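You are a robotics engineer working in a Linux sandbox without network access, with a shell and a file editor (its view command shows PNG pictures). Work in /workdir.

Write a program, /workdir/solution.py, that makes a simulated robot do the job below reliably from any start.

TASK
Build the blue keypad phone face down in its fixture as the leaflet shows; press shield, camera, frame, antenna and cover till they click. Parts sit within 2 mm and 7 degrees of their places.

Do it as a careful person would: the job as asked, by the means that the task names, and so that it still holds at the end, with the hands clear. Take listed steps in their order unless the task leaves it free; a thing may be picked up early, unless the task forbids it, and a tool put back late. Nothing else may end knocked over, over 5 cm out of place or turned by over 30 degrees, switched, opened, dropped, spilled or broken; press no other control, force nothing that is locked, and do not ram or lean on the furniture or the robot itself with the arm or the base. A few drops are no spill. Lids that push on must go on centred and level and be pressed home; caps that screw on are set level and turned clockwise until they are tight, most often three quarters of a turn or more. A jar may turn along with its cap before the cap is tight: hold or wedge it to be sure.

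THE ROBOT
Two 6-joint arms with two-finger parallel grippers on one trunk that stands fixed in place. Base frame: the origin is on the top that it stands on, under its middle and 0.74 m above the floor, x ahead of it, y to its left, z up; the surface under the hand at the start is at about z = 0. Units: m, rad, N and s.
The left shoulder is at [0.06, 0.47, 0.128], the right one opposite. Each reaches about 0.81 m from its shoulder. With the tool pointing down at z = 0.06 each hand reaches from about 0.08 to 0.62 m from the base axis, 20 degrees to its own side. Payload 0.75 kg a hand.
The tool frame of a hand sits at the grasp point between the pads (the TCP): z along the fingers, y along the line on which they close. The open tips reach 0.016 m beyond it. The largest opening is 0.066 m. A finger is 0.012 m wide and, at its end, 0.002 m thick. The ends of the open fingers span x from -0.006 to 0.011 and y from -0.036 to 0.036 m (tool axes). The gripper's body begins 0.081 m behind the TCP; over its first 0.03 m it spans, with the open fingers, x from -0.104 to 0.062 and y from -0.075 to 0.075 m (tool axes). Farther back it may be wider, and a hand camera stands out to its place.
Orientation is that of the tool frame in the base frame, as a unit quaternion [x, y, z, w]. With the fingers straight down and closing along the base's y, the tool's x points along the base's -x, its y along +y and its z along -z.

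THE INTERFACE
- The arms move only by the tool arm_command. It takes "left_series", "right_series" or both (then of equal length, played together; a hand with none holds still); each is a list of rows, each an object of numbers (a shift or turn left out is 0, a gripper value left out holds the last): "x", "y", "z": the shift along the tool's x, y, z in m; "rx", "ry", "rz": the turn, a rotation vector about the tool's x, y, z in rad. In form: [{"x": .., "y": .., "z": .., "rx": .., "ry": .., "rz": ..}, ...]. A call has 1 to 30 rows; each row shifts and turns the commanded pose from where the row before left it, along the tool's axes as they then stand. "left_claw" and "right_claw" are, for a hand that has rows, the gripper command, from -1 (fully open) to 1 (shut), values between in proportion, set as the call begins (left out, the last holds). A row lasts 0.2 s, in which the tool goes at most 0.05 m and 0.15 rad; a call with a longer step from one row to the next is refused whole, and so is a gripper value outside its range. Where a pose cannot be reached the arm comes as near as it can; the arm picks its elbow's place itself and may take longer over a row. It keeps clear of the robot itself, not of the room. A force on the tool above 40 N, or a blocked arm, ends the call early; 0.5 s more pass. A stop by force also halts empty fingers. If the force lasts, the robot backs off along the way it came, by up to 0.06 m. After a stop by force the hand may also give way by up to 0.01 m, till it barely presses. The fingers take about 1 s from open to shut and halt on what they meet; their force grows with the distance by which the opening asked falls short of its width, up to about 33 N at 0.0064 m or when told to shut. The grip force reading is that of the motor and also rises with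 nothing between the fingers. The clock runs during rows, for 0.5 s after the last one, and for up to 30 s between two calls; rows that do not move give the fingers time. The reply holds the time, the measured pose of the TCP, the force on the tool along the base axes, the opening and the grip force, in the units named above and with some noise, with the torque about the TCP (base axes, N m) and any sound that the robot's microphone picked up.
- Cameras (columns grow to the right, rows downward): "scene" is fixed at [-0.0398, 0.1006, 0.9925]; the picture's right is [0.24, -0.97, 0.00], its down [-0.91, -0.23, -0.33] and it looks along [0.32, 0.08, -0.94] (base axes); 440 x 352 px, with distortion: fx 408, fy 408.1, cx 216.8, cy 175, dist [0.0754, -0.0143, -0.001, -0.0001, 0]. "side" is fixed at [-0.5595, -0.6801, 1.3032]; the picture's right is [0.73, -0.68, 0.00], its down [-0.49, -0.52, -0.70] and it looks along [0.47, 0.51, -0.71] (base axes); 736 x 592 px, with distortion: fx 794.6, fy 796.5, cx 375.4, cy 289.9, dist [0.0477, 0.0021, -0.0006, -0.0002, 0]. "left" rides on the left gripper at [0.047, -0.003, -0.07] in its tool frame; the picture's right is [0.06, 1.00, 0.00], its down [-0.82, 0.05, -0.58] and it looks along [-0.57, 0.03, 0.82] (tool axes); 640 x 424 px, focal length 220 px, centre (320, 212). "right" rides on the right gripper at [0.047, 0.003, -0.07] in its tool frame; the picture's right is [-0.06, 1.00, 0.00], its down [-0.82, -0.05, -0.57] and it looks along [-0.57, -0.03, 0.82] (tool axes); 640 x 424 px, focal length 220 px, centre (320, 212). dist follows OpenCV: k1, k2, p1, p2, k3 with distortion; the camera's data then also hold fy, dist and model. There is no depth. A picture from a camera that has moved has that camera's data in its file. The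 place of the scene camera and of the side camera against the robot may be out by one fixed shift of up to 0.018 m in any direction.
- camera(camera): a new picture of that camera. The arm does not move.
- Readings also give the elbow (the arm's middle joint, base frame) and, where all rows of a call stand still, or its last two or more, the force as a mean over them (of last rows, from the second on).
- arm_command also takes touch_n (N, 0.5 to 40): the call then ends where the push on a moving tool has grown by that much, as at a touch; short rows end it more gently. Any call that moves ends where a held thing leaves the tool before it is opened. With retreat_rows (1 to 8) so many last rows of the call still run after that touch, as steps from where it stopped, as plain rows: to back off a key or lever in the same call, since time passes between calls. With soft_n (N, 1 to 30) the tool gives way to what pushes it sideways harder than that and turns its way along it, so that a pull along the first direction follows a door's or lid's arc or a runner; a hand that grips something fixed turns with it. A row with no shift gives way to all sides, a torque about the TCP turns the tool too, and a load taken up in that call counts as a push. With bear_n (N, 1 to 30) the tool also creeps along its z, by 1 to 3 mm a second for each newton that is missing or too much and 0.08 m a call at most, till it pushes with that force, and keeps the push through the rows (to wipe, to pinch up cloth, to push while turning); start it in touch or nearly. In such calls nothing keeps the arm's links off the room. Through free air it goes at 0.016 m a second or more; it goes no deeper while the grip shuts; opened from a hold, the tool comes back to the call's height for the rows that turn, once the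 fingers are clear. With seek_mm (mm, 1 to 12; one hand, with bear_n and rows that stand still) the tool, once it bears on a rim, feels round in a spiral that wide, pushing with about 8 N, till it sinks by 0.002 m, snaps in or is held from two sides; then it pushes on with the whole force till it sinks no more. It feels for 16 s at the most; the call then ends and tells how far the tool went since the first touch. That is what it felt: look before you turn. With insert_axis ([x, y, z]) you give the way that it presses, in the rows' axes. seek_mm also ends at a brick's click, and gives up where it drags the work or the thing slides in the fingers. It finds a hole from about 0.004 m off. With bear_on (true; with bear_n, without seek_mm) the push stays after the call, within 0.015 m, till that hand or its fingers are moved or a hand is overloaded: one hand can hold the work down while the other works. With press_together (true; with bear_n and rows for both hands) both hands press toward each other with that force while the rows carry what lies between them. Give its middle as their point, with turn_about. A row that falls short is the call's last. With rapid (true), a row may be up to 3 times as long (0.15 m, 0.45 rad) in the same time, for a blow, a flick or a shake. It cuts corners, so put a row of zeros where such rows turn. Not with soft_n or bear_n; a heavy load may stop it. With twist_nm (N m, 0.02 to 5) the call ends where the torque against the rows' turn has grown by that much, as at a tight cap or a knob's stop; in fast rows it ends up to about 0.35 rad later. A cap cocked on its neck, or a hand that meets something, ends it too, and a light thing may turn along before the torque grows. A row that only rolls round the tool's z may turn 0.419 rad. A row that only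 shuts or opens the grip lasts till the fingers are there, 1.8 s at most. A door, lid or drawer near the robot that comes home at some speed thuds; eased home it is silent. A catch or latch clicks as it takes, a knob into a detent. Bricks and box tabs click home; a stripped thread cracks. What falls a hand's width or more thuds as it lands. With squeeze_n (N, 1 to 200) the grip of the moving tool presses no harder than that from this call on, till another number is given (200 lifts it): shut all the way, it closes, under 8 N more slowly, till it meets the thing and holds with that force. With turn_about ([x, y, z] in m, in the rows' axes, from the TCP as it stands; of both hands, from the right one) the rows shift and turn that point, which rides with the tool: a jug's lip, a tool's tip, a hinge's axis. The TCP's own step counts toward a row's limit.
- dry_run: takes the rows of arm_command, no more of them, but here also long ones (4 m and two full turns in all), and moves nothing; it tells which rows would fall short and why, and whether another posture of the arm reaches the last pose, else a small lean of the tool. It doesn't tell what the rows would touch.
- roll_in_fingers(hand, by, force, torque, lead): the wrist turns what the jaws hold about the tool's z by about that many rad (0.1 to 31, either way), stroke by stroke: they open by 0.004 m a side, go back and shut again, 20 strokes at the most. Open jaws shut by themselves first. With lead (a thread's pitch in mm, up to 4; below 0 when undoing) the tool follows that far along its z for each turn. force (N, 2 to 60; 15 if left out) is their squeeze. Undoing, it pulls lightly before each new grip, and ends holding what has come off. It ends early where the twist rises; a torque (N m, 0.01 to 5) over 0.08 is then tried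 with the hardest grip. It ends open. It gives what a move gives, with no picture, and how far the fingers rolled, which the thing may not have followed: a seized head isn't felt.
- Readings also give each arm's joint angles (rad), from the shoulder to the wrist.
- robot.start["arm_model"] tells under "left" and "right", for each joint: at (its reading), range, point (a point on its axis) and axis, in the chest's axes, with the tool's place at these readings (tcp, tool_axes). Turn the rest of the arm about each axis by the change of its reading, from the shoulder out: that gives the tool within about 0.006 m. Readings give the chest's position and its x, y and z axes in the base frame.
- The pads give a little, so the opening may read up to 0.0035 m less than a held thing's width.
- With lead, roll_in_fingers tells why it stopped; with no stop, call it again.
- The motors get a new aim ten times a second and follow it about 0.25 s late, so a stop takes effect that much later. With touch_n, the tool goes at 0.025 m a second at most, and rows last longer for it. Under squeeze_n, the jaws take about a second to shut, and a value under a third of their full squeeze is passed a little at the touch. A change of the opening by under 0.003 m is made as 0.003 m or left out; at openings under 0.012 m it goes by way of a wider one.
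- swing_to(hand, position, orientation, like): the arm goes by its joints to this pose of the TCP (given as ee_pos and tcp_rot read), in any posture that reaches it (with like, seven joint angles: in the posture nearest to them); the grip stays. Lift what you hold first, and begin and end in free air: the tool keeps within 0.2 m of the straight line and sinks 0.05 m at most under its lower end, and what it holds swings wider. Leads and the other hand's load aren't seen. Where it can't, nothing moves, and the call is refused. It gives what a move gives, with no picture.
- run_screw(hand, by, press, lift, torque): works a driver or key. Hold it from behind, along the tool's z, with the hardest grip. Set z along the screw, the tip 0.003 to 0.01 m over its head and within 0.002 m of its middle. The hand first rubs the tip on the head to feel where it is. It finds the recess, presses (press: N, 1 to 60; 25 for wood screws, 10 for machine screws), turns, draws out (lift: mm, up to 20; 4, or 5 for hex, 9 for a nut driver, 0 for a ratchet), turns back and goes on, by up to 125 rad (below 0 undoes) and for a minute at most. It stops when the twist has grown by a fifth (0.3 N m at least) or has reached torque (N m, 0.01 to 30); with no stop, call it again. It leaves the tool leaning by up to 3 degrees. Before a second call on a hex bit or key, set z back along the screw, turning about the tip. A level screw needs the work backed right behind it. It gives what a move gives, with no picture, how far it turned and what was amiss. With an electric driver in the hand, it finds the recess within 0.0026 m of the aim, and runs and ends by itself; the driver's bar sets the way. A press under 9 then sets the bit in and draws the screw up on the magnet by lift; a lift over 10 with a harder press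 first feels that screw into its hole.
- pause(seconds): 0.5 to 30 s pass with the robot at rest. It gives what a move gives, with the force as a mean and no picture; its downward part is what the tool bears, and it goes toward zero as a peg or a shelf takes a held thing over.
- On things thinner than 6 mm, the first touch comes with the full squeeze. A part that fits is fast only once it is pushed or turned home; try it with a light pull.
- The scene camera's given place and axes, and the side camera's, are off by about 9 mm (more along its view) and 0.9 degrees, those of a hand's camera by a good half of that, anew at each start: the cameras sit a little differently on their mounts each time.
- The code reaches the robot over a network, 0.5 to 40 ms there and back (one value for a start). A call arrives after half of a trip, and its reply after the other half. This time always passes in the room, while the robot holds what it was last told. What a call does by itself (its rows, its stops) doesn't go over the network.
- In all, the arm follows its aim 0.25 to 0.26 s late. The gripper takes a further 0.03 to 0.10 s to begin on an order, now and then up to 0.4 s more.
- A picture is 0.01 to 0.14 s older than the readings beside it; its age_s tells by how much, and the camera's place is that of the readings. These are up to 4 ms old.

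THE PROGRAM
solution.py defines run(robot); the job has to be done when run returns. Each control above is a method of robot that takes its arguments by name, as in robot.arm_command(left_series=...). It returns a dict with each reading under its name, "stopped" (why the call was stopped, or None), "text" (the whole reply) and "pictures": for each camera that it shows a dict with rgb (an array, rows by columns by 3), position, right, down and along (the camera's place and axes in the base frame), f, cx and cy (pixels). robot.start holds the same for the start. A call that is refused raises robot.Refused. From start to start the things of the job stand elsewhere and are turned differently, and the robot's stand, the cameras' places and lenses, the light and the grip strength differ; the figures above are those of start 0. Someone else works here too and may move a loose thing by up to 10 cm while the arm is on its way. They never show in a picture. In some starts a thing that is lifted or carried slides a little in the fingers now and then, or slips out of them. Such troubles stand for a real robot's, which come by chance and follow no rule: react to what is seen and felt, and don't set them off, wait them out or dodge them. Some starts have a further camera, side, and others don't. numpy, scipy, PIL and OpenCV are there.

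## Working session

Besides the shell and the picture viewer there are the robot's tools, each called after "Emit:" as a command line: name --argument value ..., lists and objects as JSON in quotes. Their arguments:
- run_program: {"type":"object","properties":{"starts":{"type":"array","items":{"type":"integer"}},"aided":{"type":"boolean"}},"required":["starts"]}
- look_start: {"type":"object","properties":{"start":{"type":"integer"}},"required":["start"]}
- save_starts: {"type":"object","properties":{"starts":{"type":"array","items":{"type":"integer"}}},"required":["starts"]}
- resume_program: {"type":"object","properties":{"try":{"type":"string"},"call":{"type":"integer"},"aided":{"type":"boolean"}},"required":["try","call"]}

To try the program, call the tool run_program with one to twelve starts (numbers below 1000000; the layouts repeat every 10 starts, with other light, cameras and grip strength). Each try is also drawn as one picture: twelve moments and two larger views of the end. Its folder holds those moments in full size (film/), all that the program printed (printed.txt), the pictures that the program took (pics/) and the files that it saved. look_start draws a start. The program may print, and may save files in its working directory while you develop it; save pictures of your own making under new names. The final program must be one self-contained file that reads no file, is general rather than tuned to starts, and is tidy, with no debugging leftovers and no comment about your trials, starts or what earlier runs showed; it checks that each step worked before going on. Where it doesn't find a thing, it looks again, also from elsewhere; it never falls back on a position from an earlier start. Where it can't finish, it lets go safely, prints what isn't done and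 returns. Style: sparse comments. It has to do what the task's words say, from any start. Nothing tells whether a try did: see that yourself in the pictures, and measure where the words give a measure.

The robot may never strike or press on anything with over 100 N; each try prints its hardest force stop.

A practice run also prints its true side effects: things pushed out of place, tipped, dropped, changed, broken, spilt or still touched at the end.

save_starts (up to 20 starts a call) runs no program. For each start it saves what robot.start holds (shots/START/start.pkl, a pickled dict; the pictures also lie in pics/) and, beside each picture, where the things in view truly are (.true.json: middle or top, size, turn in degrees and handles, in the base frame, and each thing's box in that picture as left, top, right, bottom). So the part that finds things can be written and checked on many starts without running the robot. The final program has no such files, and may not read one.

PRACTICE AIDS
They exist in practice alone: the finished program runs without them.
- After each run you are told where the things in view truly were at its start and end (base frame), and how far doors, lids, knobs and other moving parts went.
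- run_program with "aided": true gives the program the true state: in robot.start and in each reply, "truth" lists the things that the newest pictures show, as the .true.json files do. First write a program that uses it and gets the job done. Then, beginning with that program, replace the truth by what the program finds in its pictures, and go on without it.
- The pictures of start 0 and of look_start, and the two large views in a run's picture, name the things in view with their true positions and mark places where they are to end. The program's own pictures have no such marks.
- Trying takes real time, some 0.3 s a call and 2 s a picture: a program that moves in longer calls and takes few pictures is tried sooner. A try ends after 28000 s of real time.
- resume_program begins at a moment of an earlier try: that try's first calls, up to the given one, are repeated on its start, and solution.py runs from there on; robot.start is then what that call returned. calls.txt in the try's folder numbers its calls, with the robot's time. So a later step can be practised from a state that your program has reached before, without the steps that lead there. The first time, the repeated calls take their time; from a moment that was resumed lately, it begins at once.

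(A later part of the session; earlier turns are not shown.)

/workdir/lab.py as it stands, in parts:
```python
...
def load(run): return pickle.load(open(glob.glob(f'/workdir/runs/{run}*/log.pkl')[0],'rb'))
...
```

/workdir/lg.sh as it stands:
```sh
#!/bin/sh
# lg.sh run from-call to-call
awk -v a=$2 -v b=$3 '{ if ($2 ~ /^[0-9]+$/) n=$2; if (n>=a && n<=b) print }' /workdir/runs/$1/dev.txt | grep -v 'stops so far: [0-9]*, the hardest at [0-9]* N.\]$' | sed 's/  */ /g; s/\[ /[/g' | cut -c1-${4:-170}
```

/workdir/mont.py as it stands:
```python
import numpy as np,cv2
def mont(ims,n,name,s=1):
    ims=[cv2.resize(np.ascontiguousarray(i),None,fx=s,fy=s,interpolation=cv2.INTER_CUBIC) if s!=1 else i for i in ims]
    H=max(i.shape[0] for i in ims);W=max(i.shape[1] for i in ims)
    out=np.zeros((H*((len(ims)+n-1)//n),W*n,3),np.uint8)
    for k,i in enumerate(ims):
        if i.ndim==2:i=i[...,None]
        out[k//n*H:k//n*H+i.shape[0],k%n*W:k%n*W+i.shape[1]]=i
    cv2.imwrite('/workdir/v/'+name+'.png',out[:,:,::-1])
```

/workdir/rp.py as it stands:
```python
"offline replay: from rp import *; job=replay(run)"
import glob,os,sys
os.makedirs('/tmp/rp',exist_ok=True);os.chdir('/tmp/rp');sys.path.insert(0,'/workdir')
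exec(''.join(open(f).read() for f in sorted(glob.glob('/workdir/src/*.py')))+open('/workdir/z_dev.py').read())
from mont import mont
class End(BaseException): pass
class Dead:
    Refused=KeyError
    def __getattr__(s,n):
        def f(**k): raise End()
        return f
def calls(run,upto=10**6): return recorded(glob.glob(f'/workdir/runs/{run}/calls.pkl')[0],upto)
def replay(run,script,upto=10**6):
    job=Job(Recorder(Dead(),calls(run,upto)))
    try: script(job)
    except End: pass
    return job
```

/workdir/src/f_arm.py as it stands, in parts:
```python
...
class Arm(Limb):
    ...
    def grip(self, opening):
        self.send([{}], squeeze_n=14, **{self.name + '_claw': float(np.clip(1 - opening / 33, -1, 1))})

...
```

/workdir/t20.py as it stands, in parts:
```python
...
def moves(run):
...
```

```bash
cd /workdir && cat > sm.py <<'E'
import sys,re,glob
def vec(s): return [float(x) for x in s.split()]
for run in sys.argv[1:2]:
  for d in sorted(glob.glob(f'/workdir/runs/{run}*')):
    print('==',d.split('/')[-1]);steps=[];want=sys.argv[2] if len(sys.argv)>2 else ''
    for l in open(d+'/dev.txt'):
        w=l.split()
        if w and w[0].isupper() and w[0].isalpha(): steps.append([l,[]])
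        elif steps: steps[-1][1].append(l)
    for head,ls in steps:
        w=head.split();names=re.findall(r"'([^']*)'",head)
        if w[0]=='INSTALL' or not re.search(want,head): continue
        part=next((n for n in names if n not in('left','right')),'')
        looks=[]
        for a,b in zip(ls,ls[1:]):
            if a.startswith('  look') and 'tips->part' in b:
                v=[vec(x) for x in re.findall(r'\[([^\]]*)\]',b)];m=re.search(re.escape(part[:6].strip())+r' +([\d.]+)/',a);looks.append((m.group(1) if m else '-',v))
        f=lambda v,n=3:' '.join('%.1f'%x for x in v[:n])
        tries='+'.join(l.split()[3]+('' if 'True' in l else '!') for l in ls if l.startswith('  settle'))
        o='%s %s %s %s s%s m%s'%(w[0][:5],w[1],names[0][0] if names and names[0] in('left','right') else '',part[:6],tries,','.join(m[2:] for m,_ in looks))
        if looks and w[0]=='PICK': o+=' grip['+f(looks[-1][1][0],5)+']'
        if len(looks)>1 and w[0]=='PLACE' and names[0]=='left': o+=' grip['+f(looks[-2][1][0])+'] down['+f(looks[-2][1][1])+'] F%.0f'%looks[-2][1][2][2]+' end['+f(looks[-1][1][1],6)+']'
        if looks and w[0]=='PRESS': o+=' end['+f(looks[-1][1][1],6)+'] '+' '.join(b.split()[2]+'N' for a,b in zip(ls,ls[1:]) if 'snap' in a)
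        if looks and len(looks[-1][1])>3: o+=' T['+f(looks[-1][1][3])+']'
        o+=''.join(' !!'+l[4:60].strip() for l in ls if l.startswith('  ! ') and not re.search('snap|stops so far[^,]*, the hardest at \d+ N.\]|every row|fall short',l))
        o+=''.join(' ##'+l[2:90].strip() for l in ls if l.startswith('# '))
        print(o)
E
python -W ignore sm.py 014_start0; python -W ignore sm.py 014_start2 'microp|earp|key s|displ|shell'; python -W ignore sm.py 014_start7 'microp|earp|key s|displ|shell'
```

```text
== 014_start0
PICK 40 l front  s3+3 m68,64,59 grip[0.2 0.0 -1.3 0.3 0.2] T[-3.8 1.8 -0.2]
PLACE 53 l front  s2+6! m49,48,51,57,62 grip[0.1 0.0 -1.2] down[-0.5 0.2 0.5] F7 end[0.1 0.2 0.1 -0.1 -0.1 -0.1] T[-4.0 1.0 0.5]
PICK 70 l displa s3+5 m51,50,55 grip[0.2 -0.0 -0.3 -0.3 -0.2] T[-2.9 -0.3 -1.1]
PLACE 85 l displa s2+6! m68,69,69,67,68 grip[0.1 0.0 -0.3] down[0.2 0.3 -0.5] F6 end[0.1 0.3 -0.0 -0.0 0.1 0.2] T[-3.2 1.1 0.6]
PICK 102 l key sh s5+2 m74,77,74 grip[-0.8 0.0 -0.7 0.5 0.2] T[-3.4 0.3 -0.1]
PLACE 116 l key sh s2+1 m82,77,83,81,85 grip[-1.0 0.0 -0.5] down[0.2 0.7 3.4] F10 end[-0.2 0.2 -0.0 -0.1 0.1 -0.2] T[-4.8 0.8 0.5]
PICK 128 l microp s3+6! m87,81,65 grip[-0.5 -0.1 -1.7 -0.3 0.1] T[-3.4 -0.1 -0.8]
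PLACE 144 l microp s2+2 m65,64,53,58,66 grip[-0.4 -0.0 -1.7] down[-0.0 0.2 3.3] F16 end[-0.2 -0.1 -0.0 0.0 -0.0 -0.0] T[-4.6 1.0 0.7]
PICK 157 l earpie s2+4 m82,82,64 grip[1.6 0.0 -0.3 -0.0 -0.0] T[-3.2 -0.4 -0.8]
PLACE 170 l earpie s1+3 m73,61,50,51,42 grip[1.7 0.0 -0.3] down[-0.4 0.2 3.2] F11 end[0.1 -0.1 0.0 0.0 0.0 0.1] T[-4.1 0.8 0.4]
PICK 183 l main b s2+2 m75,72,75 grip[-8.4 0.1 1.2 0.2 -0.2] T[-5.3 0.8 -0.0]
PLACE 194 l main b s2+6! m65,63,54,56,54 grip[-8.5 0.1 1.3] down[-0.3 0.4 0.3] F6 end[-0.2 0.1 0.1 -0.2 -0.1 0.1] T[-4.4 0.6 0.3]
PICK 211 l shield s3+6! m67,65,74 grip[0.6 0.0 3.8 -0.1 0.1] T[-4.0 0.3 -0.7]
PLACE 227 l shield s2+5 m71,76,75,75,78 grip[0.5 0.0 3.8] down[-0.1 -0.5 3.9] F18 end[0.8 0.3 0.5 -0.0 1.1 0.2] T[-4.0 1.3 1.6]
PRESS 243  shield s2 m74,77 end[-0.2 -0.2 0.3 -0.2 2.4 -0.1] 18N T[-4.3 1.3 0.8]
PICK 258 r camera s3+3 m61,54,47 grip[0.5 -0.0 -2.3 0.2 0.1] T[-2.9 0.8 -0.5]
PLACE 272 r camera s1 m21,18,13,27 T[-2.8 -3.2 -0.8]
PICK 281 l camera s3+3 m54,55,50 grip[1.6 0.0 -2.5 1.0 -0.3] T[-2.6 -0.8 -2.4]
PLACE 295 l camera s1+5 m40,43,40,48,48 grip[1.7 0.1 -2.6] down[-0.3 0.7 2.1] F9 end[0.4 0.2 0.0 -0.0 0.1 -0.2] T[-3.6 0.8 1.9]
PRESS 310  camera s6! m44,57 end[0.5 0.2 0.1 -0.0 0.1 0.0] 12N T[-4.6 1.0 0.9]
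PICK 329 l inner  s2+1 m70,71,69 grip[0.1 0.0 -0.2 0.3 0.1] T[-5.1 0.8 -0.7]
PLACE 339 l inner  s2+5 m65,66,63,61,63 grip[0.1 0.0 -0.2] down[-0.3 0.3 -0.0] F3 end[-0.3 0.2 -0.2 0.1 -0.1 0.0] T[-4.6 0.5 -0.9]
PRESS 355  inner  s2+2+3 m63,57,71,68 end[-0.4 -0.0 -0.8 0.1 -0.1 -0.0] 24N T[-4.3 0.4 -1.3]
PICK 395 r torch s4+6 m62,56,59 grip[1.0 -0.0 -2.0 0.2 -0.1] T[-3.2 0.0 -0.3]
PLACE 413 r torch s1 m48,52,54,79 T[-3.3 -1.0 -0.8]
PICK 422 l torch s4+4 m82,80,65 grip[0.2 -0.0 -2.2 -0.3 0.0] T[-3.8 -0.2 -0.1]
PLACE 438 l torch s5+6! m53,72,74,76,79 grip[0.3 0.1 -2.3] down[-0.2 0.5 0.1] F3 end[-0.1 0.2 -0.0 -0.0 -0.0 0.0] T[-3.9 0.3 -0.6]
PICK 458 l motor s3+6! m50,52,60 grip[1.6 0.0 -0.2 -0.4 -0.1] T[-4.8 0.9 -0.3]
PLACE 474 l motor s2+5 m71,67,66,67,64 grip[1.7 -0.0 -0.1] down[0.6 0.5 1.6] F11 end[0.0 -0.1 0.0 0.0 -0.0 -0.0] T[-3.7 0.4 -0.3]
PICK 490 l ringer s1+3 m81,81,83 grip[0.2 0.0 -0.2 -0.1 0.1] T[-4.3 0.6 -0.0]
PLACE 501 l ringer s5+6! m76,66,65,68,80 grip[0.3 0.0 -0.3] down[0.2 0.5 2.1] F14 end[-0.0 0.3 -0.0 -0.0 0.0 0.1] T[-3.6 0.3 -0.1]
PICK 521 r batter s3+2 m76,76,80 grip[0.6 -0.1 -1.2 -0.8 -0.3] T[-4.0 0.5 -0.1]
PLACE 534 r batter s3 m77,78,81,79 T[-4.1 -0.6 -0.6]
PICK 545 l batter s3+2 m75,75,69 grip[0.0 -0.0 -3.3 -0.0 -1.0] T[-3.6 -1.3 -0.1]
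PLACE 558 l batter s4+5 m68,69,69,80,88 grip[0.9 0.1 -3.7] down[0.8 -0.1 -0.3] F4 end[0.3 -0.1 -0.1 0.1 0.2 0.2] T[-3.9 -0.3 0.2]
PICK 576 l antenn s2+6! m68,61,60 grip[0.6 -0.0 -1.7 -0.0 0.1] T[-3.5 0.1 0.3]
PLACE 591 l antenn s4+6! m64,54,49,59,63 grip[0.6 -0.1 -1.7] down[0.1 0.1 0.6] F6 end[0.3 0.2 0.0 -0.0 0.1 0.4] T[-4.3 1.2 1.3]
PRESS 610  antenn s1 m64,69 end[0.3 0.2 0.0 -0.0 0.1 0.5] 12N T[-4.2 1.2 0.3]
PICK 624 l back c s3+1 m79,79,81 grip[0.2 0.0 -2.5 0.4 -0.0] T[-5.0 1.5 1.0]
PLACE 635 l back c s3+6 m76,74,72,68,65 grip[0.3 0.0 -2.6] down[0.5 0.2 -0.5] F4 end[0.0 -0.1 -0.1 0.1 -0.1 0.2] T[-3.9 0.5 0.1]
PRESS 653  back c s2+1+6 m59,50,72,73 end[0.1 -0.2 -0.6 0.1 -0.1 0.1] 18N T[-3.8 0.6 -0.4]
== 014_start2
PICK 40 l front  s1+1 m62,62,52 grip[-1.1 0.0 -1.4 -0.4 0.2] T[9.1 -4.6 -0.7]
PLACE 49 l front  s4+6! m52,47,53,52,62 grip[-1.0 0.0 -1.4] down[0.2 -0.3 2.2] F10 end[-0.1 -0.1 0.1 -0.1 -0.1 0.1] T[5.0 -6.5 0.1]
PICK 68 l displa s2+6! m55,57,60 grip[3.5 0.0 1.2 0.1 -0.6] T[1.5 -3.4 -0.8]
PLACE 83 l displa s3+3 m67,71,69,69,73 grip[3.5 0.0 1.3] down[-0.4 -0.3 1.5] F8 end[-0.1 0.4 -0.0 -0.1 0.1 -0.1] T[4.9 -6.5 0.3]
PICK 98 r key sh s2+4 m81,76,75 grip[0.4 -0.0 -3.1 0.2 0.1] T[-1.6 -3.2 -0.6]
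PLACE 112 r key sh s1 m72,68,66,75 T[0.9 -3.1 -0.5]
PICK 121 l key sh s6!+2 m80,80,76 grip[-1.5 0.0 -2.1 0.3 -0.3] T[0.0 -3.3 -0.7]
PLACE 137 l key sh s1+5 m84,82,82,81,91 grip[-1.7 -0.0 -1.9] down[-1.4 0.8 2.1] F11 end[-0.2 0.4 -0.0 -0.1 0.1 -0.2] T[5.7 -6.5 0.1]
PICK 152 r microp s3+5 m60,62,41 grip[1.0 0.0 -1.9 -0.1 0.1] T[0.2 -4.1 -0.3]
PLACE 168 r microp s1 m27,41,45,52 T[0.9 -3.4 -0.7]
PICK 177 l microp s3+6! m64,53,50 grip[0.6 0.0 -0.2 -0.6 -0.4] T[0.7 -3.3 -0.8]
PLACE 194 l microp s3+6! m58,51,59,58,70 grip[0.5 0.0 -0.6] down[-0.1 0.1 5.3] F3 end[0.1 -0.4 0.0 0.0 0.0 0.0] T[5.0 -7.1 0.3] !!208 stopped in row 4 (left hand): the force on the tool
PICK 212 l earpie s3+1 m90,91,84 grip[2.0 0.0 -0.7 0.1 0.0] T[1.1 -5.1 -1.1]
PLACE 223 l earpie s3+6! m79,64,66,70,50 grip[2.1 0.0 -0.7] down[0.3 -0.6 3.1] F11 end[-0.1 0.0 -0.0 -0.0 -0.0 -0.0] T[3.3 -6.6 0.0]
PLACE 254 l main b s3+2 m69,58,55,55,12 grip[-9.5 -0.0 1.8] down[0.4 -0.3 0.5] F8 end[-0.0 0.5 -0.0 -0.0 0.0 -0.8] T[4.9 -7.3 19.1]
PLACE 426 l inner  s3+6! m60,64,61,60,62 grip[-0.6 0.0 -1.7] down[-0.6 0.0 -0.8] F1 end[-0.3 0.1 -4.2 0.3 -2.4 0.3] T[4.0 -6.5 -3.2]
== 014_start7
PICK 42 l front  s2+2 m57,57,52 grip[-35.1 0.3 -0.8 0.0 0.2] T[8.8 3.4 -0.4]
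PLACE 53 l front  s4+1 m41,41,42,47,53 grip[-35.0 0.3 -0.9] down[-0.0 -0.2 0.7] F5 end[0.1 -0.1 0.1 -0.1 -0.2 0.1] T[11.1 3.9 0.7]
PICK 67 l displa s1+4 m53,57,59 grip[1.0 -0.0 -0.1 0.2 -0.2] T[12.6 3.1 -0.6]
PLACE 79 l displa s5+3 m70,71,65,62,75 grip[0.9 -0.0 0.1] down[-0.2 0.0 0.7] F7 end[0.1 -0.1 -0.0 -0.0 0.1 -0.2] T[11.4 4.2 0.9]
PICK 96 r key sh s1+2 m81,77,80 grip[0.8 -0.0 -1.8 0.8 0.2] T[13.8 3.9 -0.2]
PLACE 107 r key sh s1 m82,80,80,76 T[12.7 3.1 0.1]
PICK 116 l key sh s2+2 m76,76,78 grip[1.4 -0.0 -1.2 0.6 0.1] T[13.2 3.5 -0.1]
PLACE 128 l key sh s2+6! m86,88,88,81,92 grip[1.3 -0.1 -0.9] down[0.7 -1.7 1.2] F11 end[1.6 -0.4 0.1 -0.3 -0.1 3.2] T[10.3 3.8 0.4]
PICK 145 r microp s1+3 m66,59,54 grip[1.2 0.0 -1.6 0.1 -0.1] T[12.8 3.7 0.1]
PLACE 157 r microp s1 m27,43,49,53 T[13.5 3.2 0.3]
PICK 166 l microp s6+6 m74,54,56 grip[-0.8 -0.0 -1.0 0.1 0.4] T[13.2 3.5 0.8]
PLACE 186 l microp s3+6! m54,51,63,61,64 grip[-0.9 -0.0 -1.2] down[0.3 -0.2 1.4] F12 end[-0.1 -0.2 -0.0 0.0 -0.0 -0.0] T[10.8 3.8 0.8]
PICK 204 l earpie s3+2 m78,75,82 grip[0.3 -0.0 -0.5 -0.1 0.3] T[12.9 3.2 0.5]
PLACE 216 l earpie s1+2 m82,62,61,62,58 grip[0.5 -0.0 -0.5] down[0.6 -0.1 2.6] F12 end[0.2 0.0 0.0 0.0 0.0 -0.2] T[11.3 3.8 0.7]
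PLACE 240 l main b s6!+6! m74,61,58,61,20 grip[-9.4 -0.0 2.1] down[-0.6 -0.6 1.2] F9 end[1.2 -1.9 1.8 0.2 -6.3 -0.3] T[12.4 5.2 20.8]
```

```bash
cd /workdir && cat > t21.py <<'E'
from t20 import *
np.set_printoptions(precision=1)
for run in ('014_start0','014_start2'):
  M=moves(run);print(run)
  for a,b in zip(M,M[1:]):
    if b['claw']==1 and a['arm']==b['arm'] and a['T'][2,3]<40: print(b['i'],b['arm'][0],(b['T']-a['T'])[:3,3],(b['q']-a['q'])*1000,'e',(a['qs'][-1]-a['q'])*1000)
E
python t21.py | sed 's/  */ /g'; ./lg.sh 014_start0 329 339;./lg.sh 014_start0 490 501
```

```text
014_start0
51 l [-1. -0.2 -0.7] [ 1.8 1.3 2. 2.8 -1.4 -1.7] e [ 2.8 6.1 4.8 15.2 1.8 -6.1]
83 l [-0.1 0.8 -2.3] [ 0.8 3.4 2.7 -1.9 -2. 1.5] e [ 5.7 -9.3 2.7 18.7 -2.8 -8.8]
114 l [-0.1 0.6 -2.4] [-0.7 -0.7 9.4 2. -8.5 0.9] e [ 7.2 -17.8 9.6 18.6 -6.8 1.8]
142 l [-0.6 0.4 -1.1] [ 1.2 1.4 1.4 -0.7 -0.1 1.4] e [ 7.1 -15.3 8. 19.4 -1.5 -0.3]
168 l [-0.4 0.7 -1.5] [-0.4 1.9 2.3 2.2 -0.8 -1.4] e [ 9.3 -10.7 6.3 18.2 1. -3.2]
192 l [-0.8 -0.3 -0.4] [1.1 0.8 0.9 2.1 0.7 2.5] e [ 3.9 0.1 4.5 10.4 5. -9.5]
225 l [ 0.1 0.2 -1.8] [-0.3 0.7 4.7 -0. -5.4 -0.3] e [ 10.3 -22. 5.1 13.8 -0.4 1.9]
270 r [-0.7 -0.1 -0.5] [1.2 1.1 0.4 1.1 0.3 3.4] e [ 5.4 12.7 3.5 2.2 4.1 5.6]
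293 l [-0.2 0.6 -0.9] [-1.4 2.2 -0.4 4.2 2.7 -1.6] e [ 12.1 -10.4 -0.3 18.8 5.6 -3.6]
337 l [-0.9 0. -1.2] [ 0.9 3.8 -0.2 -0.3 2.8 2.6] e [14.1 -3.2 0.5 0.6 14.1 7.5]
411 r [-0.9 -0.8 -1.6] [-0.4 1.3 4. 3.9 -2.3 0.5] e [ 4.3 12.7 1.1 2.1 5. 4.9]
436 l [-0.3 0.5 -1.3] [ 0.6 2. 1.4 -0.2 -0.6 0.7] e [16.7 -7.5 -4. 14.3 5.4 4.9]
472 l [-0.1 0.7 -1. ] [ 0.7 1.1 1.4 -2.8 1. 1.3] e [16. -6.5 -4.5 11.1 6.3 11. ]
499 l [-0.3 0.6 -2.5] [ 0.5 2.9 4. -1.1 -4.2 0.8] e [14.3 -7. -1.1 11. 5.9 10.7]
532 r [-0.4 -0.6 -0.9] [ 0.1 -0.9 4.8 -0. -4. 0.1] e [ 4.3 4.6 8.4 -3.8 -0.2 7. ]
556 l [ 0. 0.1 -0.2] [-0. -0. 0.8 0. -0.7 -0. ] e [18.7 -1.6 -9.8 7.9 6.5 7.7]
589 l [ 0.1 0.3 -1.8] [-0.6 2.7 1.3 0.5 -2.1 -0.8] e [ 14.9 -7.1 8. 9. -11.7 8.5]
633 l [-1.1 0.3 -1.5] [-0.3 -0.5 6.8 0.1 -6.3 4. ] e [ 16. -15.9 25.8 -4.3 -10.1 21.9]
014_start2
47 l [-0.5 -0.9 -0.4] [ 0.6 0.7 1.3 6. -1.2 -0.6] e [5. 5.8 5.2 2.4 0.2 4.2]
81 l [0. 1. 1.2] [-0.6 0.7 -5.6 0.9 12.1 -0.7] e [ 6. -12.2 -5.9 14.2 5.8 8. ]
110 r [-1.2 0.1 -0.3] [ 0.8 -0.3 1.5 5.5 -1.2 -2.5] e [ 2. 17.5 -3.8 9.5 10.3 -3. ]
135 l [-0.2 0.8 -1.6] [ 0.1 -1.8 8.8 0. -7. -0.1] e [ 6.5 -9.6 13.1 14.8 -10.1 3.5]
166 r [-0.5 0.5 -0.5] [ 1.7 0.5 1.1 -0.6 -3.4 2.2] e [ 3.2 16.6 0.1 2.8 1.8 -0.3]
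192 l [-0.3 0.9 -1. ] [-0.6 2. -0.4 2.5 4.3 -1.2] e [ 9.3 -9.1 9.1 9.2 -5.9 4.5]
221 l [-0.4 0.2 -1.8] [-0.6 4.7 -2.6 3.4 3. -1.6] e [ 0.8 0.6 3.9 12.8 1.8 -1.8]
252 l [-0.3 -0.4 -1. ] [ 3.1 1.3 3.1 -2.4 -5.8 8.8] e [ 2.2 2.2 1.6 -17.1 2.8 14.6]
283 r [-0.8 -1.6 -1.8] [-0.7 4. 1.1 1.7 4.7 0. ] e [-1.4 16.4 -3.1 -2.1 7. 2.5]
310 l [-0.1 0.9 -1.9] [-0.5 1.7 3.2 1.1 -0.5 0.4] e [ 4. -2.9 -0.6 10.2 1.3 -3.2]
355 r [-0.3 0. -0.2] [ 0.7 0. 0.8 0. -0.7 3.5] e [-0.1 14.5 -4.2 -4.7 7.4 7.5]
380 l [-0.3 1.1 -0.6] [ 0.3 -2. 5.7 -0.2 -0.9 0.3] e [ 7.4 -8. 12.3 6. -4.4 1.5]
424 l [-0.6 0. -0.9] [ 0.3 -1. 5.5 -0.1 -7.3 0.2] e [ 4. -10.6 9.8 -17.3 -2.6 14.4]
500 r [-0.2 0.1 -0.2] [ 0.5 0.3 0.3 0.1 -0.5 2.1] e [-0.2 14.3 -5.4 -8.1 7. 4.5]
524 l [ 0.2 0.2 -0.4] [ 0.1 0.8 -0.2 -1.6 0.7 0.5] e [ 7.4 -1.1 4. 1.8 -2.5 6.7]
556 r [ 0.3 -0.5 -0.5] [-0.3 0.1 1.8 -2.3 -1.6 0.9] e [ -4.9 17.1 -13.4 -9.6 10.5 3. ]
612 l [-0.4 0.7 -2.8] [ 0.2 -0.8 11. 0.1 -10.2 -0.1] e [ 1.6 12.1 2.2 -6.4 -2.9 4.7]
637 r [-0.4 0.4 -1.3] [ 0.3 0.8 3.2 2.2 -5.7 2.6] e [ -2. 10.4 -5.8 -11.4 -0.2 10.8]
666 l [-0.6 -1.3 0.4] [ 0.3 0.1 -1.3 3.4 -4.1 -0.5] e [ -0.4 14.5 -14.7 1.9 2.7 2.9]
698 l [ 0. 0.2 -1.1] [-0.2 0. 3.7 -0. -3.7 2.6] e [ 5.8 23.8 -24.5 -9.5 14.5 8.7]
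745 l [-2.1 -0.1 -2.2] [0.5 4.2 1.4 0.2 5.7 0.4] e [ 4.5 0.9 4.2 -15.8 1.6 8.5]
 look 329 l fixt 0.65/268 stands 0.74/55 front 0.59/419 main b 0.40/263 shield 0.86/118 camera 0.57/45 motor 0.84/16 ringer 0.94/9 batter 0.81/70 antenn 0.82/83
 tips->part [-0.82 0.5 -32.3 -0.02 -0.03 -0.08] seat->part [0.47 0.2 0.05 -0.02 0.07 0.03] open 49.8 F [0.14 -0.13 -2.3 ] true [-4.64 1. 0.89] -90.0 0
INSTALL 329 t=454 ['inner frame']
PICK 329 t=454 ['left', 'inner frame']
 grip 330 66.0 ->65.8 0.1
 go 331 t=458 True [385.86 375.74 38.51] [0.62 -2.1 3.3 0.23 -0.03 -0.18]
 look 332 l fixt 0.59/114 stands 0.41/58 front 0.72/79 main b 0.48/61 shield 0.64/42 inner 0.70/885 back c 0.73/305
 tips->part [-1.12 1.63 -36.13 -0.31 -0. 0.39] seat->part [-206.71 70.29 -8.88 0.15 0.04 13.88] open 65.8 F [0.4 -0.7 1.8] true [-5.42 1.35 0.23] -76.0 0
 settle 334 True 2 [0.61 -0.01 -0.13 0.04 -0.18 0.13] sag [8.76 -16.79 0.55 -2.04 0.23 0.39]
 look 335 l fixt 0.61/117 stands 0.34/60 front 0.69/74 main b 0.43/62 shield 0.67/29 inner 0.71/1065 back c 0.60/260
 tips->part [-0.89 -0.18 -15.68 -0.1 0.19 -0.1 ] seat->part [-206.73 70.21 -8.88 0.16 0.02 13.88] open 65.8 F [0.2 0.3 1.8] true [-5.33 1.32 0.23] -76.0 0
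 settle 336 True 1 [0.02 0.58 -0.99 0.47 -0.34 0.01] sag [8.76 -16.79 0.55 -2.04 0.23 0.39]
 grip 337 0 ->55.2 12.4
 go 338 t=466 True [384.9 375.84 26.04] [0.51 0.62 0.57 0.44 -0.35 0.02]
 look 339 l fixt 0.62/89 stands 0.33/50 front 0.76/48 main b 0.16/25 shield 0.70/9 inner 0.69/1172 back c 0.64/279
 tips->part [0.15 0.01 -0.19 0.31 0.08 -0.07] seat->part [-206.16 70.92 12.05 1.09 -0.15 13.91] open 55.2 F [-0.5 0.4 -3.6] true [-5.06 0.85 -0.7 ] -76.0 1
PLACE 339 t=466 ['left', 'inner frame', 'front shell', 0.4]
 look 490 l fixt 0.63/159 stands 0.70/28 inner 0.73/548 torch 0.74/35 motor 0.64/42 batter 0.82/57 antenn 0.76/49
 tips->part [0.88 -4.68 -22.67 -1.07 -0.11 0.94] seat->part [0.01 -0.06 0. 0. -0. -0.03] open 15.1 F [-1. -0.6 -3. ] true [-3.68 0.4 -0.29] -95.0 0
INSTALL 490 t=668 ['ringer']
PICK 490 t=668 ['left', 'ringer']
 grip 491 30.0 ->30.0 0.1
 go 492 t=671 True [241.07 15.88 42.09] [-1.4 -2.6 -2.38 0.28 0.6 -0.38]
 look 493 l stands 0.41/179 ringer 0.81/100 antenn 0.82/154
 tips->part [1.3 1.39 -26.39 -0.77 -0.36 0.47] seat->part [124.88 -60.23 -7.11 -0.34 0.31 -0.93] open 30.0 F [-0.9 0.8 1.9] true [-4.94 0.23 -0.25] -91.0 0
 settle 494 True 1 [0.61 -0.65 0.06 0.23 -0.05 -0.26] sag [12.66 -17.27 -8.6 3.11 4.25 1.89]
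 look 495 l stands 0.40/168 ringer 0.81/111 antenn 0.82/181
 tips->part [-0.27 0.35 -11.96 -0.39 0.23 0.31] seat->part [124.87 -60.28 -7.11 -0.34 0.31 -0.93] open 30.0 F [0.9 -1.5 2.3] true [-4.89 0.21 -0.25] -91.0 0
 settle 498 True 3 [0.55 -0. -0.21 -0.16 0.03 -0.11] sag [9.74 -14.96 -13.7 9.48 11.01 2.23]
 grip 499 0 ->18.8 12.6
 go 500 t=681 True [240.57 15.9 33.53] [0.38 -0.42 -2.42 -0.42 0.24 -0.22]
 look 501 l stands 0.37/214 ringer 0.83/87 antenn 0.83/167
 tips->part [0.2 0.01 -0.17 -0.13 0.07 0.08] seat->part [125.25 -60.77 10.65 -0.7 0.64 -1.17] open 18.8 F [-0.7 -0.3 -3.8] true [-4.35 0.55 -0.01] -91.0 0
PLACE 501 t=681 ['left', 'ringer', 'inner frame', 0.4]
```

```bash
cd /workdir && cat > ovs.py <<'E'
import sys,cv2,glob,pickle,numpy as np
from mont import mont
# ovs.py name cols x0,y0,x1,y1 scale raw(0/1) run:call ...
name,cols,box,s,raw=sys.argv[1],int(sys.argv[2]),list(map(int,sys.argv[3].split(','))),float(sys.argv[4]),int(sys.argv[5])
def shot(run,n):
    with open(f'/workdir/runs/{run}/calls.pkl','rb') as f:
        for i in range(n+1): c=pickle.load(f)
    p=list(c[2]['pictures'].values())[0];return cv2.imdecode(p['rgb'],1)
ims=[]
for a in sys.argv[6:]:
    run,n=a.split(':');n=int(n);x0,y0,x1,y1=box
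    if raw: ims.append(cv2.resize(np.uint8(255*(shot(run,n)/255)**.7)[y0:y1,x0:x1],None,fx=s,fy=s,interpolation=cv2.INTER_CUBIC))
    if raw<2: ims.append(cv2.resize(cv2.imread(f'/workdir/runs/{run}/ov/{n:04d}.jpg')[2*y0:2*y1,2*x0:2*x1,::-1].copy(),None,fx=s/2,fy=s/2,interpolation=cv2.INTER_CUBIC))
mont(ims,cols,name)
E
python ovs.py a 4 260,150,380,270 3 1 014_start0:276 014_start0:289 014_start0:299 014_start2:170 014_start0:329 014_start0:464
```

```text
Traceback (most recent call last):
  File "/workdir/ovs.py", line 12, in <module>
    if raw: ims.append(cv2.resize(np.uint8(255*(shot(run,n)/255)**.7)[y0:y1,x0:x1],None,fx=s,fy=s,interpolation=cv2.INTER_CUBIC))
                                                ~~~~^^^^^^^
  File "/workdir/ovs.py", line 8, in shot
    p=list(c[2]['pictures'].values())[0];return cv2.imdecode(p['rgb'],1)
      ~~~~~~~~~~~~~~~~~~~~~~~~~~~~~~~^^^
IndexError: list index out of range
```

```bash
cd /workdir; ls; wc -l src/*; cat mk.sh; cat x1.py; cat ed.py
```

```text
M.pkl
PS.pkl
V.pkl
bundle.py
dev.py
e1.py
e2.py
e3.py
e4.py
e5.py
e6.py
e7.py
ed.py
geo.py
kin.py
lab.py
lg.sh
m0.py
m1.py
mk.sh
mont.py
mount0.pkl
ovs.py
pics
plot.py
rp.py
runs
shots
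sm.py
small.py
solution.py
src
start0
t1.py
t10.py
t11.py
t12.py
t13.py
t14.py
t15.py
t16.py
t17.py
t18.py
t19.py
t2.py
t20.py
t21.py
t3.py
t4.py
t5.py
t6.py
t7.py
t8.py
t9.py
tools.py
v
vis.py
x1.py
x2.py
z_dev.py
   86 src/a_geometry.py
   98 src/b_world.py
   49 src/c_shapes.py
  184 src/d_models.py
  291 src/e_vision.py
  138 src/f_arm.py
  238 src/g_task.py
 1084 total
#!/bin/sh
cd /workdir; if [ -n "$1" ]; then cat src/*.py z_dev.py $1 > solution.py; else cat src/*.py > solution.py; fi; python -c "import ast;ast.parse(open('solution.py').read())"; wc -l solution.py
def run(robot):
    job=Job(Recorder(robot));job.begin()
    for p in job.parts.values(): job.install(p)
def sub(f,a,b,n=1):
    import glob
    p=glob.glob(f'/workdir/src/{f}*.py')[0] if len(f)==1 else '/workdir/'+f
    s=open(p).read();assert s.count(a)>=1,('missing',a[:60]);assert n==0 or s.count(a)==n,('count',s.count(a),a[:60]);open(p,'w').write(s.replace(a,b))
```

```bash
cd /workdir; cat src/a_geometry.py src/b_world.py src/c_shapes.py
```

```text
"""Builds the keypad phone in its fixture. Lengths are in mm; a part's x axis points to the phone's top."""
from dataclasses import dataclass

import cv2
import numpy as np
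from numpy.linalg import inv, norm
from scipy.linalg import block_diag
from scipy.spatial.transform import Rotation


# ---------------------------------------------------------------- geometry

def twist(v):
    T = np.eye(4)
    T[:3, :3] = cv2.Rodrigues(np.array(v[3:], float))[0]
    T[:3, 3] = v[:3]
    return T


def untwist(T):
    return np.r_[T[:3, 3], Rotation.from_matrix(T[:3, :3]).as_rotvec()]


def frame(x=0.0, y=0.0, z=0.0, yaw=0.0):
    return twist((x, y, z, 0, 0, np.radians(yaw)))


def tilted(pitch, roll=0.0):
    return twist((0, 0, 0, 0, -np.radians(pitch), 0)) @ twist((0, 0, 0, np.radians(roll), 0, 0))


DOWN = np.diag([-1.0, 1, -1, 1])
DEGREES = np.r_[1, 1, 1, [np.pi / 180] * 3]


def six(T):
    return untwist(T) / DEGREES


def moved(T, points):
    return np.asarray(points, float) @ T[:3, :3].T + T[:3, 3]


def heading(T):
    return np.degrees(np.arctan2(T[1, 0], T[0, 0]))


def wrapped(angle, period=360):
    return (angle + period / 2) % period - period / 2


def lean(T):
    return np.degrees(np.arccos(min(abs(T[2, 2]), 1)))


def adjoint(T):
    A = np.zeros((6, 6))
    A[:3, :3] = A[3:, 3:] = T[:3, :3]
    A[:3, 3:] = np.cross(T[:3, 3], T[:3, :3].T).T
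    return A


def forward(side, q):
    """The tool's pose and the joints' screws; side is 1 for the left arm and -1 for the right."""
    roll, bend = np.array([0.0, 0, -side]), np.array([0.0, 1, 0])
    links = [(0, 0, roll), (0, 0, bend), (60, 300, bend), (0, 300, roll), (0, 0, bend), (0, 0, roll)]
    T, screws = frame(60, 470 * side, 128.2), []
    for (x, z, axis), angle in zip(links, q):
        T = T @ twist((x, 0, z, *(axis * angle)))
        axis = T[:3, :3] @ axis
        screws.append(np.r_[np.cross(T[:3, 3], axis), axis])
    return T @ frame(z=199.7), np.array(screws).T


def inverse(side, T):
    """Joint angles for a tool pose, or for the nearest one where it lies out of reach."""
    x, y, z = T[:3, 3] - 199.7 * T[:3, 2] - (60, 470 * side, 128.2)
    upper, kink = np.hypot(300, 60), np.arctan2(60, 300)
    elbow = np.arccos(np.clip((x * x + y * y + z * z - upper ** 2 - 300 ** 2) / (600 * upper), -1, 1))
    shoulder = np.arctan2(np.hypot(x, y), z) - np.arctan2(300 * np.sin(elbow), upper + 300 * np.cos(elbow))
    waist = np.arctan2(y, x)
    M = (frame(yaw=np.degrees(waist)) @ twist((0, 0, 0, 0, shoulder + elbow, 0)))[:3, :3].T @ T[:3, :3]
    return np.array([-side * waist, shoulder - kink, elbow + kink, -side * np.arctan2(M[1, 2], M[0, 2]),
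                     np.arccos(min(M[2, 2], 1)), -side * np.arctan2(M[2, 1], -M[2, 0])])


# ---------------------------------------------------------------- what is known, as one Kalman filter

class World:
    def __init__(self):
        self.bodies, self.P = [], np.zeros((0, 0))

    def shift(self, step):
        for body in self.bodies:
            body.shift(step[body.slot])

    def snapshot(self):
        return [(body.parent, body.state.copy()) for body in self.bodies], self.P.copy()

    def restore(self, snapshot):
        for body, (parent, state) in zip(self.bodies, snapshot[0]):
            body.parent, body.state = parent, state.copy()
        self.P = snapshot[1].copy()

    def measure(self, H, surprise, sigma):
        gain = self.P @ H.T @ inv(H @ self.P @ H.T + np.diag(np.square(sigma)))
        self.P = self.P - gain @ H @ self.P
        self.shift(gain @ surprise)


class Body:
    """A pose in its parent's frame, uncertain by sigma (mm and degrees along its own axes)."""

    def __init__(self, world, parent, state, sigma, shape=None):
        self.world, self.parent, self.state, self.shape, self.sigma = world, parent, state, shape, sigma
        self.slot = slice(len(world.P), len(world.P) + 6)
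        self.match, self.seen = 0.0, 0
        world.bodies.append(self)
        world.P = block_diag(world.P, np.zeros((6, 6)))
        self.loosen(sigma)

    def local(self):
        return self.state, adjoint(self.state)

    def shift(self, step):
        self.state = self.state @ twist(step)

    def pose(self):
        return self.parent.pose() @ self.local()[0] if self.parent else self.local()[0]

    def screws(self):
        if self.parent:
            J, above = self.parent.screws(), adjoint(self.parent.pose())
        else:
            J, above = np.zeros((6, len(self.world.P))), np.eye(6)
        J[:, self.slot] = above @ self.local()[1]
        return J

    def against(self, other):
        """How the filter's state moves this body against another, along its own axes."""
        return adjoint(inv(self.pose())) @ (self.screws() - (other.screws() if other else 0))

    def doubt(self, other):
        G = self.against(other)
        return np.sqrt(np.maximum(np.diag(G @ self.world.P @ G.T), 0)) / DEGREES

    def loosen(self, sigma):
        self.world.P[self.slot, self.slot] += np.diag((DEGREES * sigma) ** 2)

    def put(self, parent, state, sigma):
        self.parent, self.state = parent, state
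        self.world.P[self.slot] = self.world.P[:, self.slot] = 0
        self.loosen(sigma)

    def attach(self, parent):
        F = np.eye(len(self.world.P))
        F[self.slot] = self.against(parent)
        self.world.P = F @ self.world.P @ F.T
        self.parent, self.state = parent, inv(parent.pose()) @ self.pose() if parent else self.pose()

    def fade(self, keep):
        self.state = twist(keep * untwist(self.state))
        self.world.P[self.slot] *= keep
        self.world.P[:, self.slot] *= keep
        self.loosen(np.sqrt(1 - keep ** 2) * np.array(self.sigma))


class Linkage(Body):
    """An arm at its joint readings; its state is the errors of those readings."""

    def __init__(self, world, base, side):
        super().__init__(world, base, np.zeros(6), (0.005, 0.015, 0.015, 1.5, 2.5, 4))
        self.side, self.readings, self.cached = side, np.zeros(6), (None, None)

    def local(self):
        q = self.readings + self.state
        if not np.array_equal(q, self.cached[0]):
            self.cached = q, forward(self.side, q)
        return self.cached[1]

    def shift(self, step):
        self.state = self.state + step


# ---------------------------------------------------------------- shapes

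def rect(x, y, w, h, r=0.0):
    n = 1 if r == 0 else 3 if r < 1.6 else 7
    points = []
    for k, (sx, sy) in enumerate([(1, 1), (-1, 1), (-1, -1), (1, -1)]):
        for a in np.linspace(k * np.pi / 2, (k + 1) * np.pi / 2, n):
            points.append((x + sx * (w / 2 - r) + r * np.cos(a), y + sy * (h / 2 - r) + r * np.sin(a)))
    return np.array(points)


def disc(x, y, d):
    a = np.linspace(0, 2 * np.pi, 24 if d > 5 else 12, endpoint=False)
    return np.c_[x + d / 2 * np.cos(a), y + d / 2 * np.sin(a)]


def prism(outline, z0, z1, colour, holes=(), side=0.5, shiny=False):
    side = np.multiply(colour, side) if np.isscalar(side) else side
    return [([np.asarray(outline, float)] + [h[::-1] for h in holes], z0, z1, tuple(map(float, colour)),
             tuple(map(float, side)), shiny)]


def paint(outline, z, colour, shiny=False):
    return prism(outline, z + 0.01, z + 0.01, colour, shiny=shiny)


class Shape:
    """Upright prisms, cut into layers that are painted from the lowest up."""

    def __init__(self, prisms, ground=None):
        self.ground, self.layers, corners, following, n = ground, [], [], [], 0
        for loops, z0, z1, top, side, shiny in prisms:
            ends = np.cumsum([0] + [len(l) for l in loops])
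            xy = np.vstack(loops)
            step = np.concatenate([np.roll(np.arange(a, b), -1) for a, b in zip(ends, ends[1:])])
            cuts = np.linspace(z0, z1, 1 + max(1, int(np.ceil((z1 - z0) / 2.6))))
            for lo, hi in zip(cuts, cuts[1:]):
                corners.append(np.c_[xy, np.full(len(xy), lo), np.full(len(xy), hi)])
                following.append(step + n)
                self.layers.append((hi, n + ends, top if hi == z1 else None, side if hi > lo else None, shiny))
                n += len(xy)
        corners = np.vstack(corners)
        self.low, self.high, self.next = corners[:, :3], corners[:, [0, 1, 3]], np.concatenate(following)
        edge = self.low[self.next] - self.low
        self.outward = np.c_[edge[:, 1], -edge[:, 0], np.zeros(n)]
        self.half, self.top = np.abs(self.low[:, :2]).max(0), self.high[:, 2].max()
        self.radius = norm(self.low[:, :2], axis=1).max()
```

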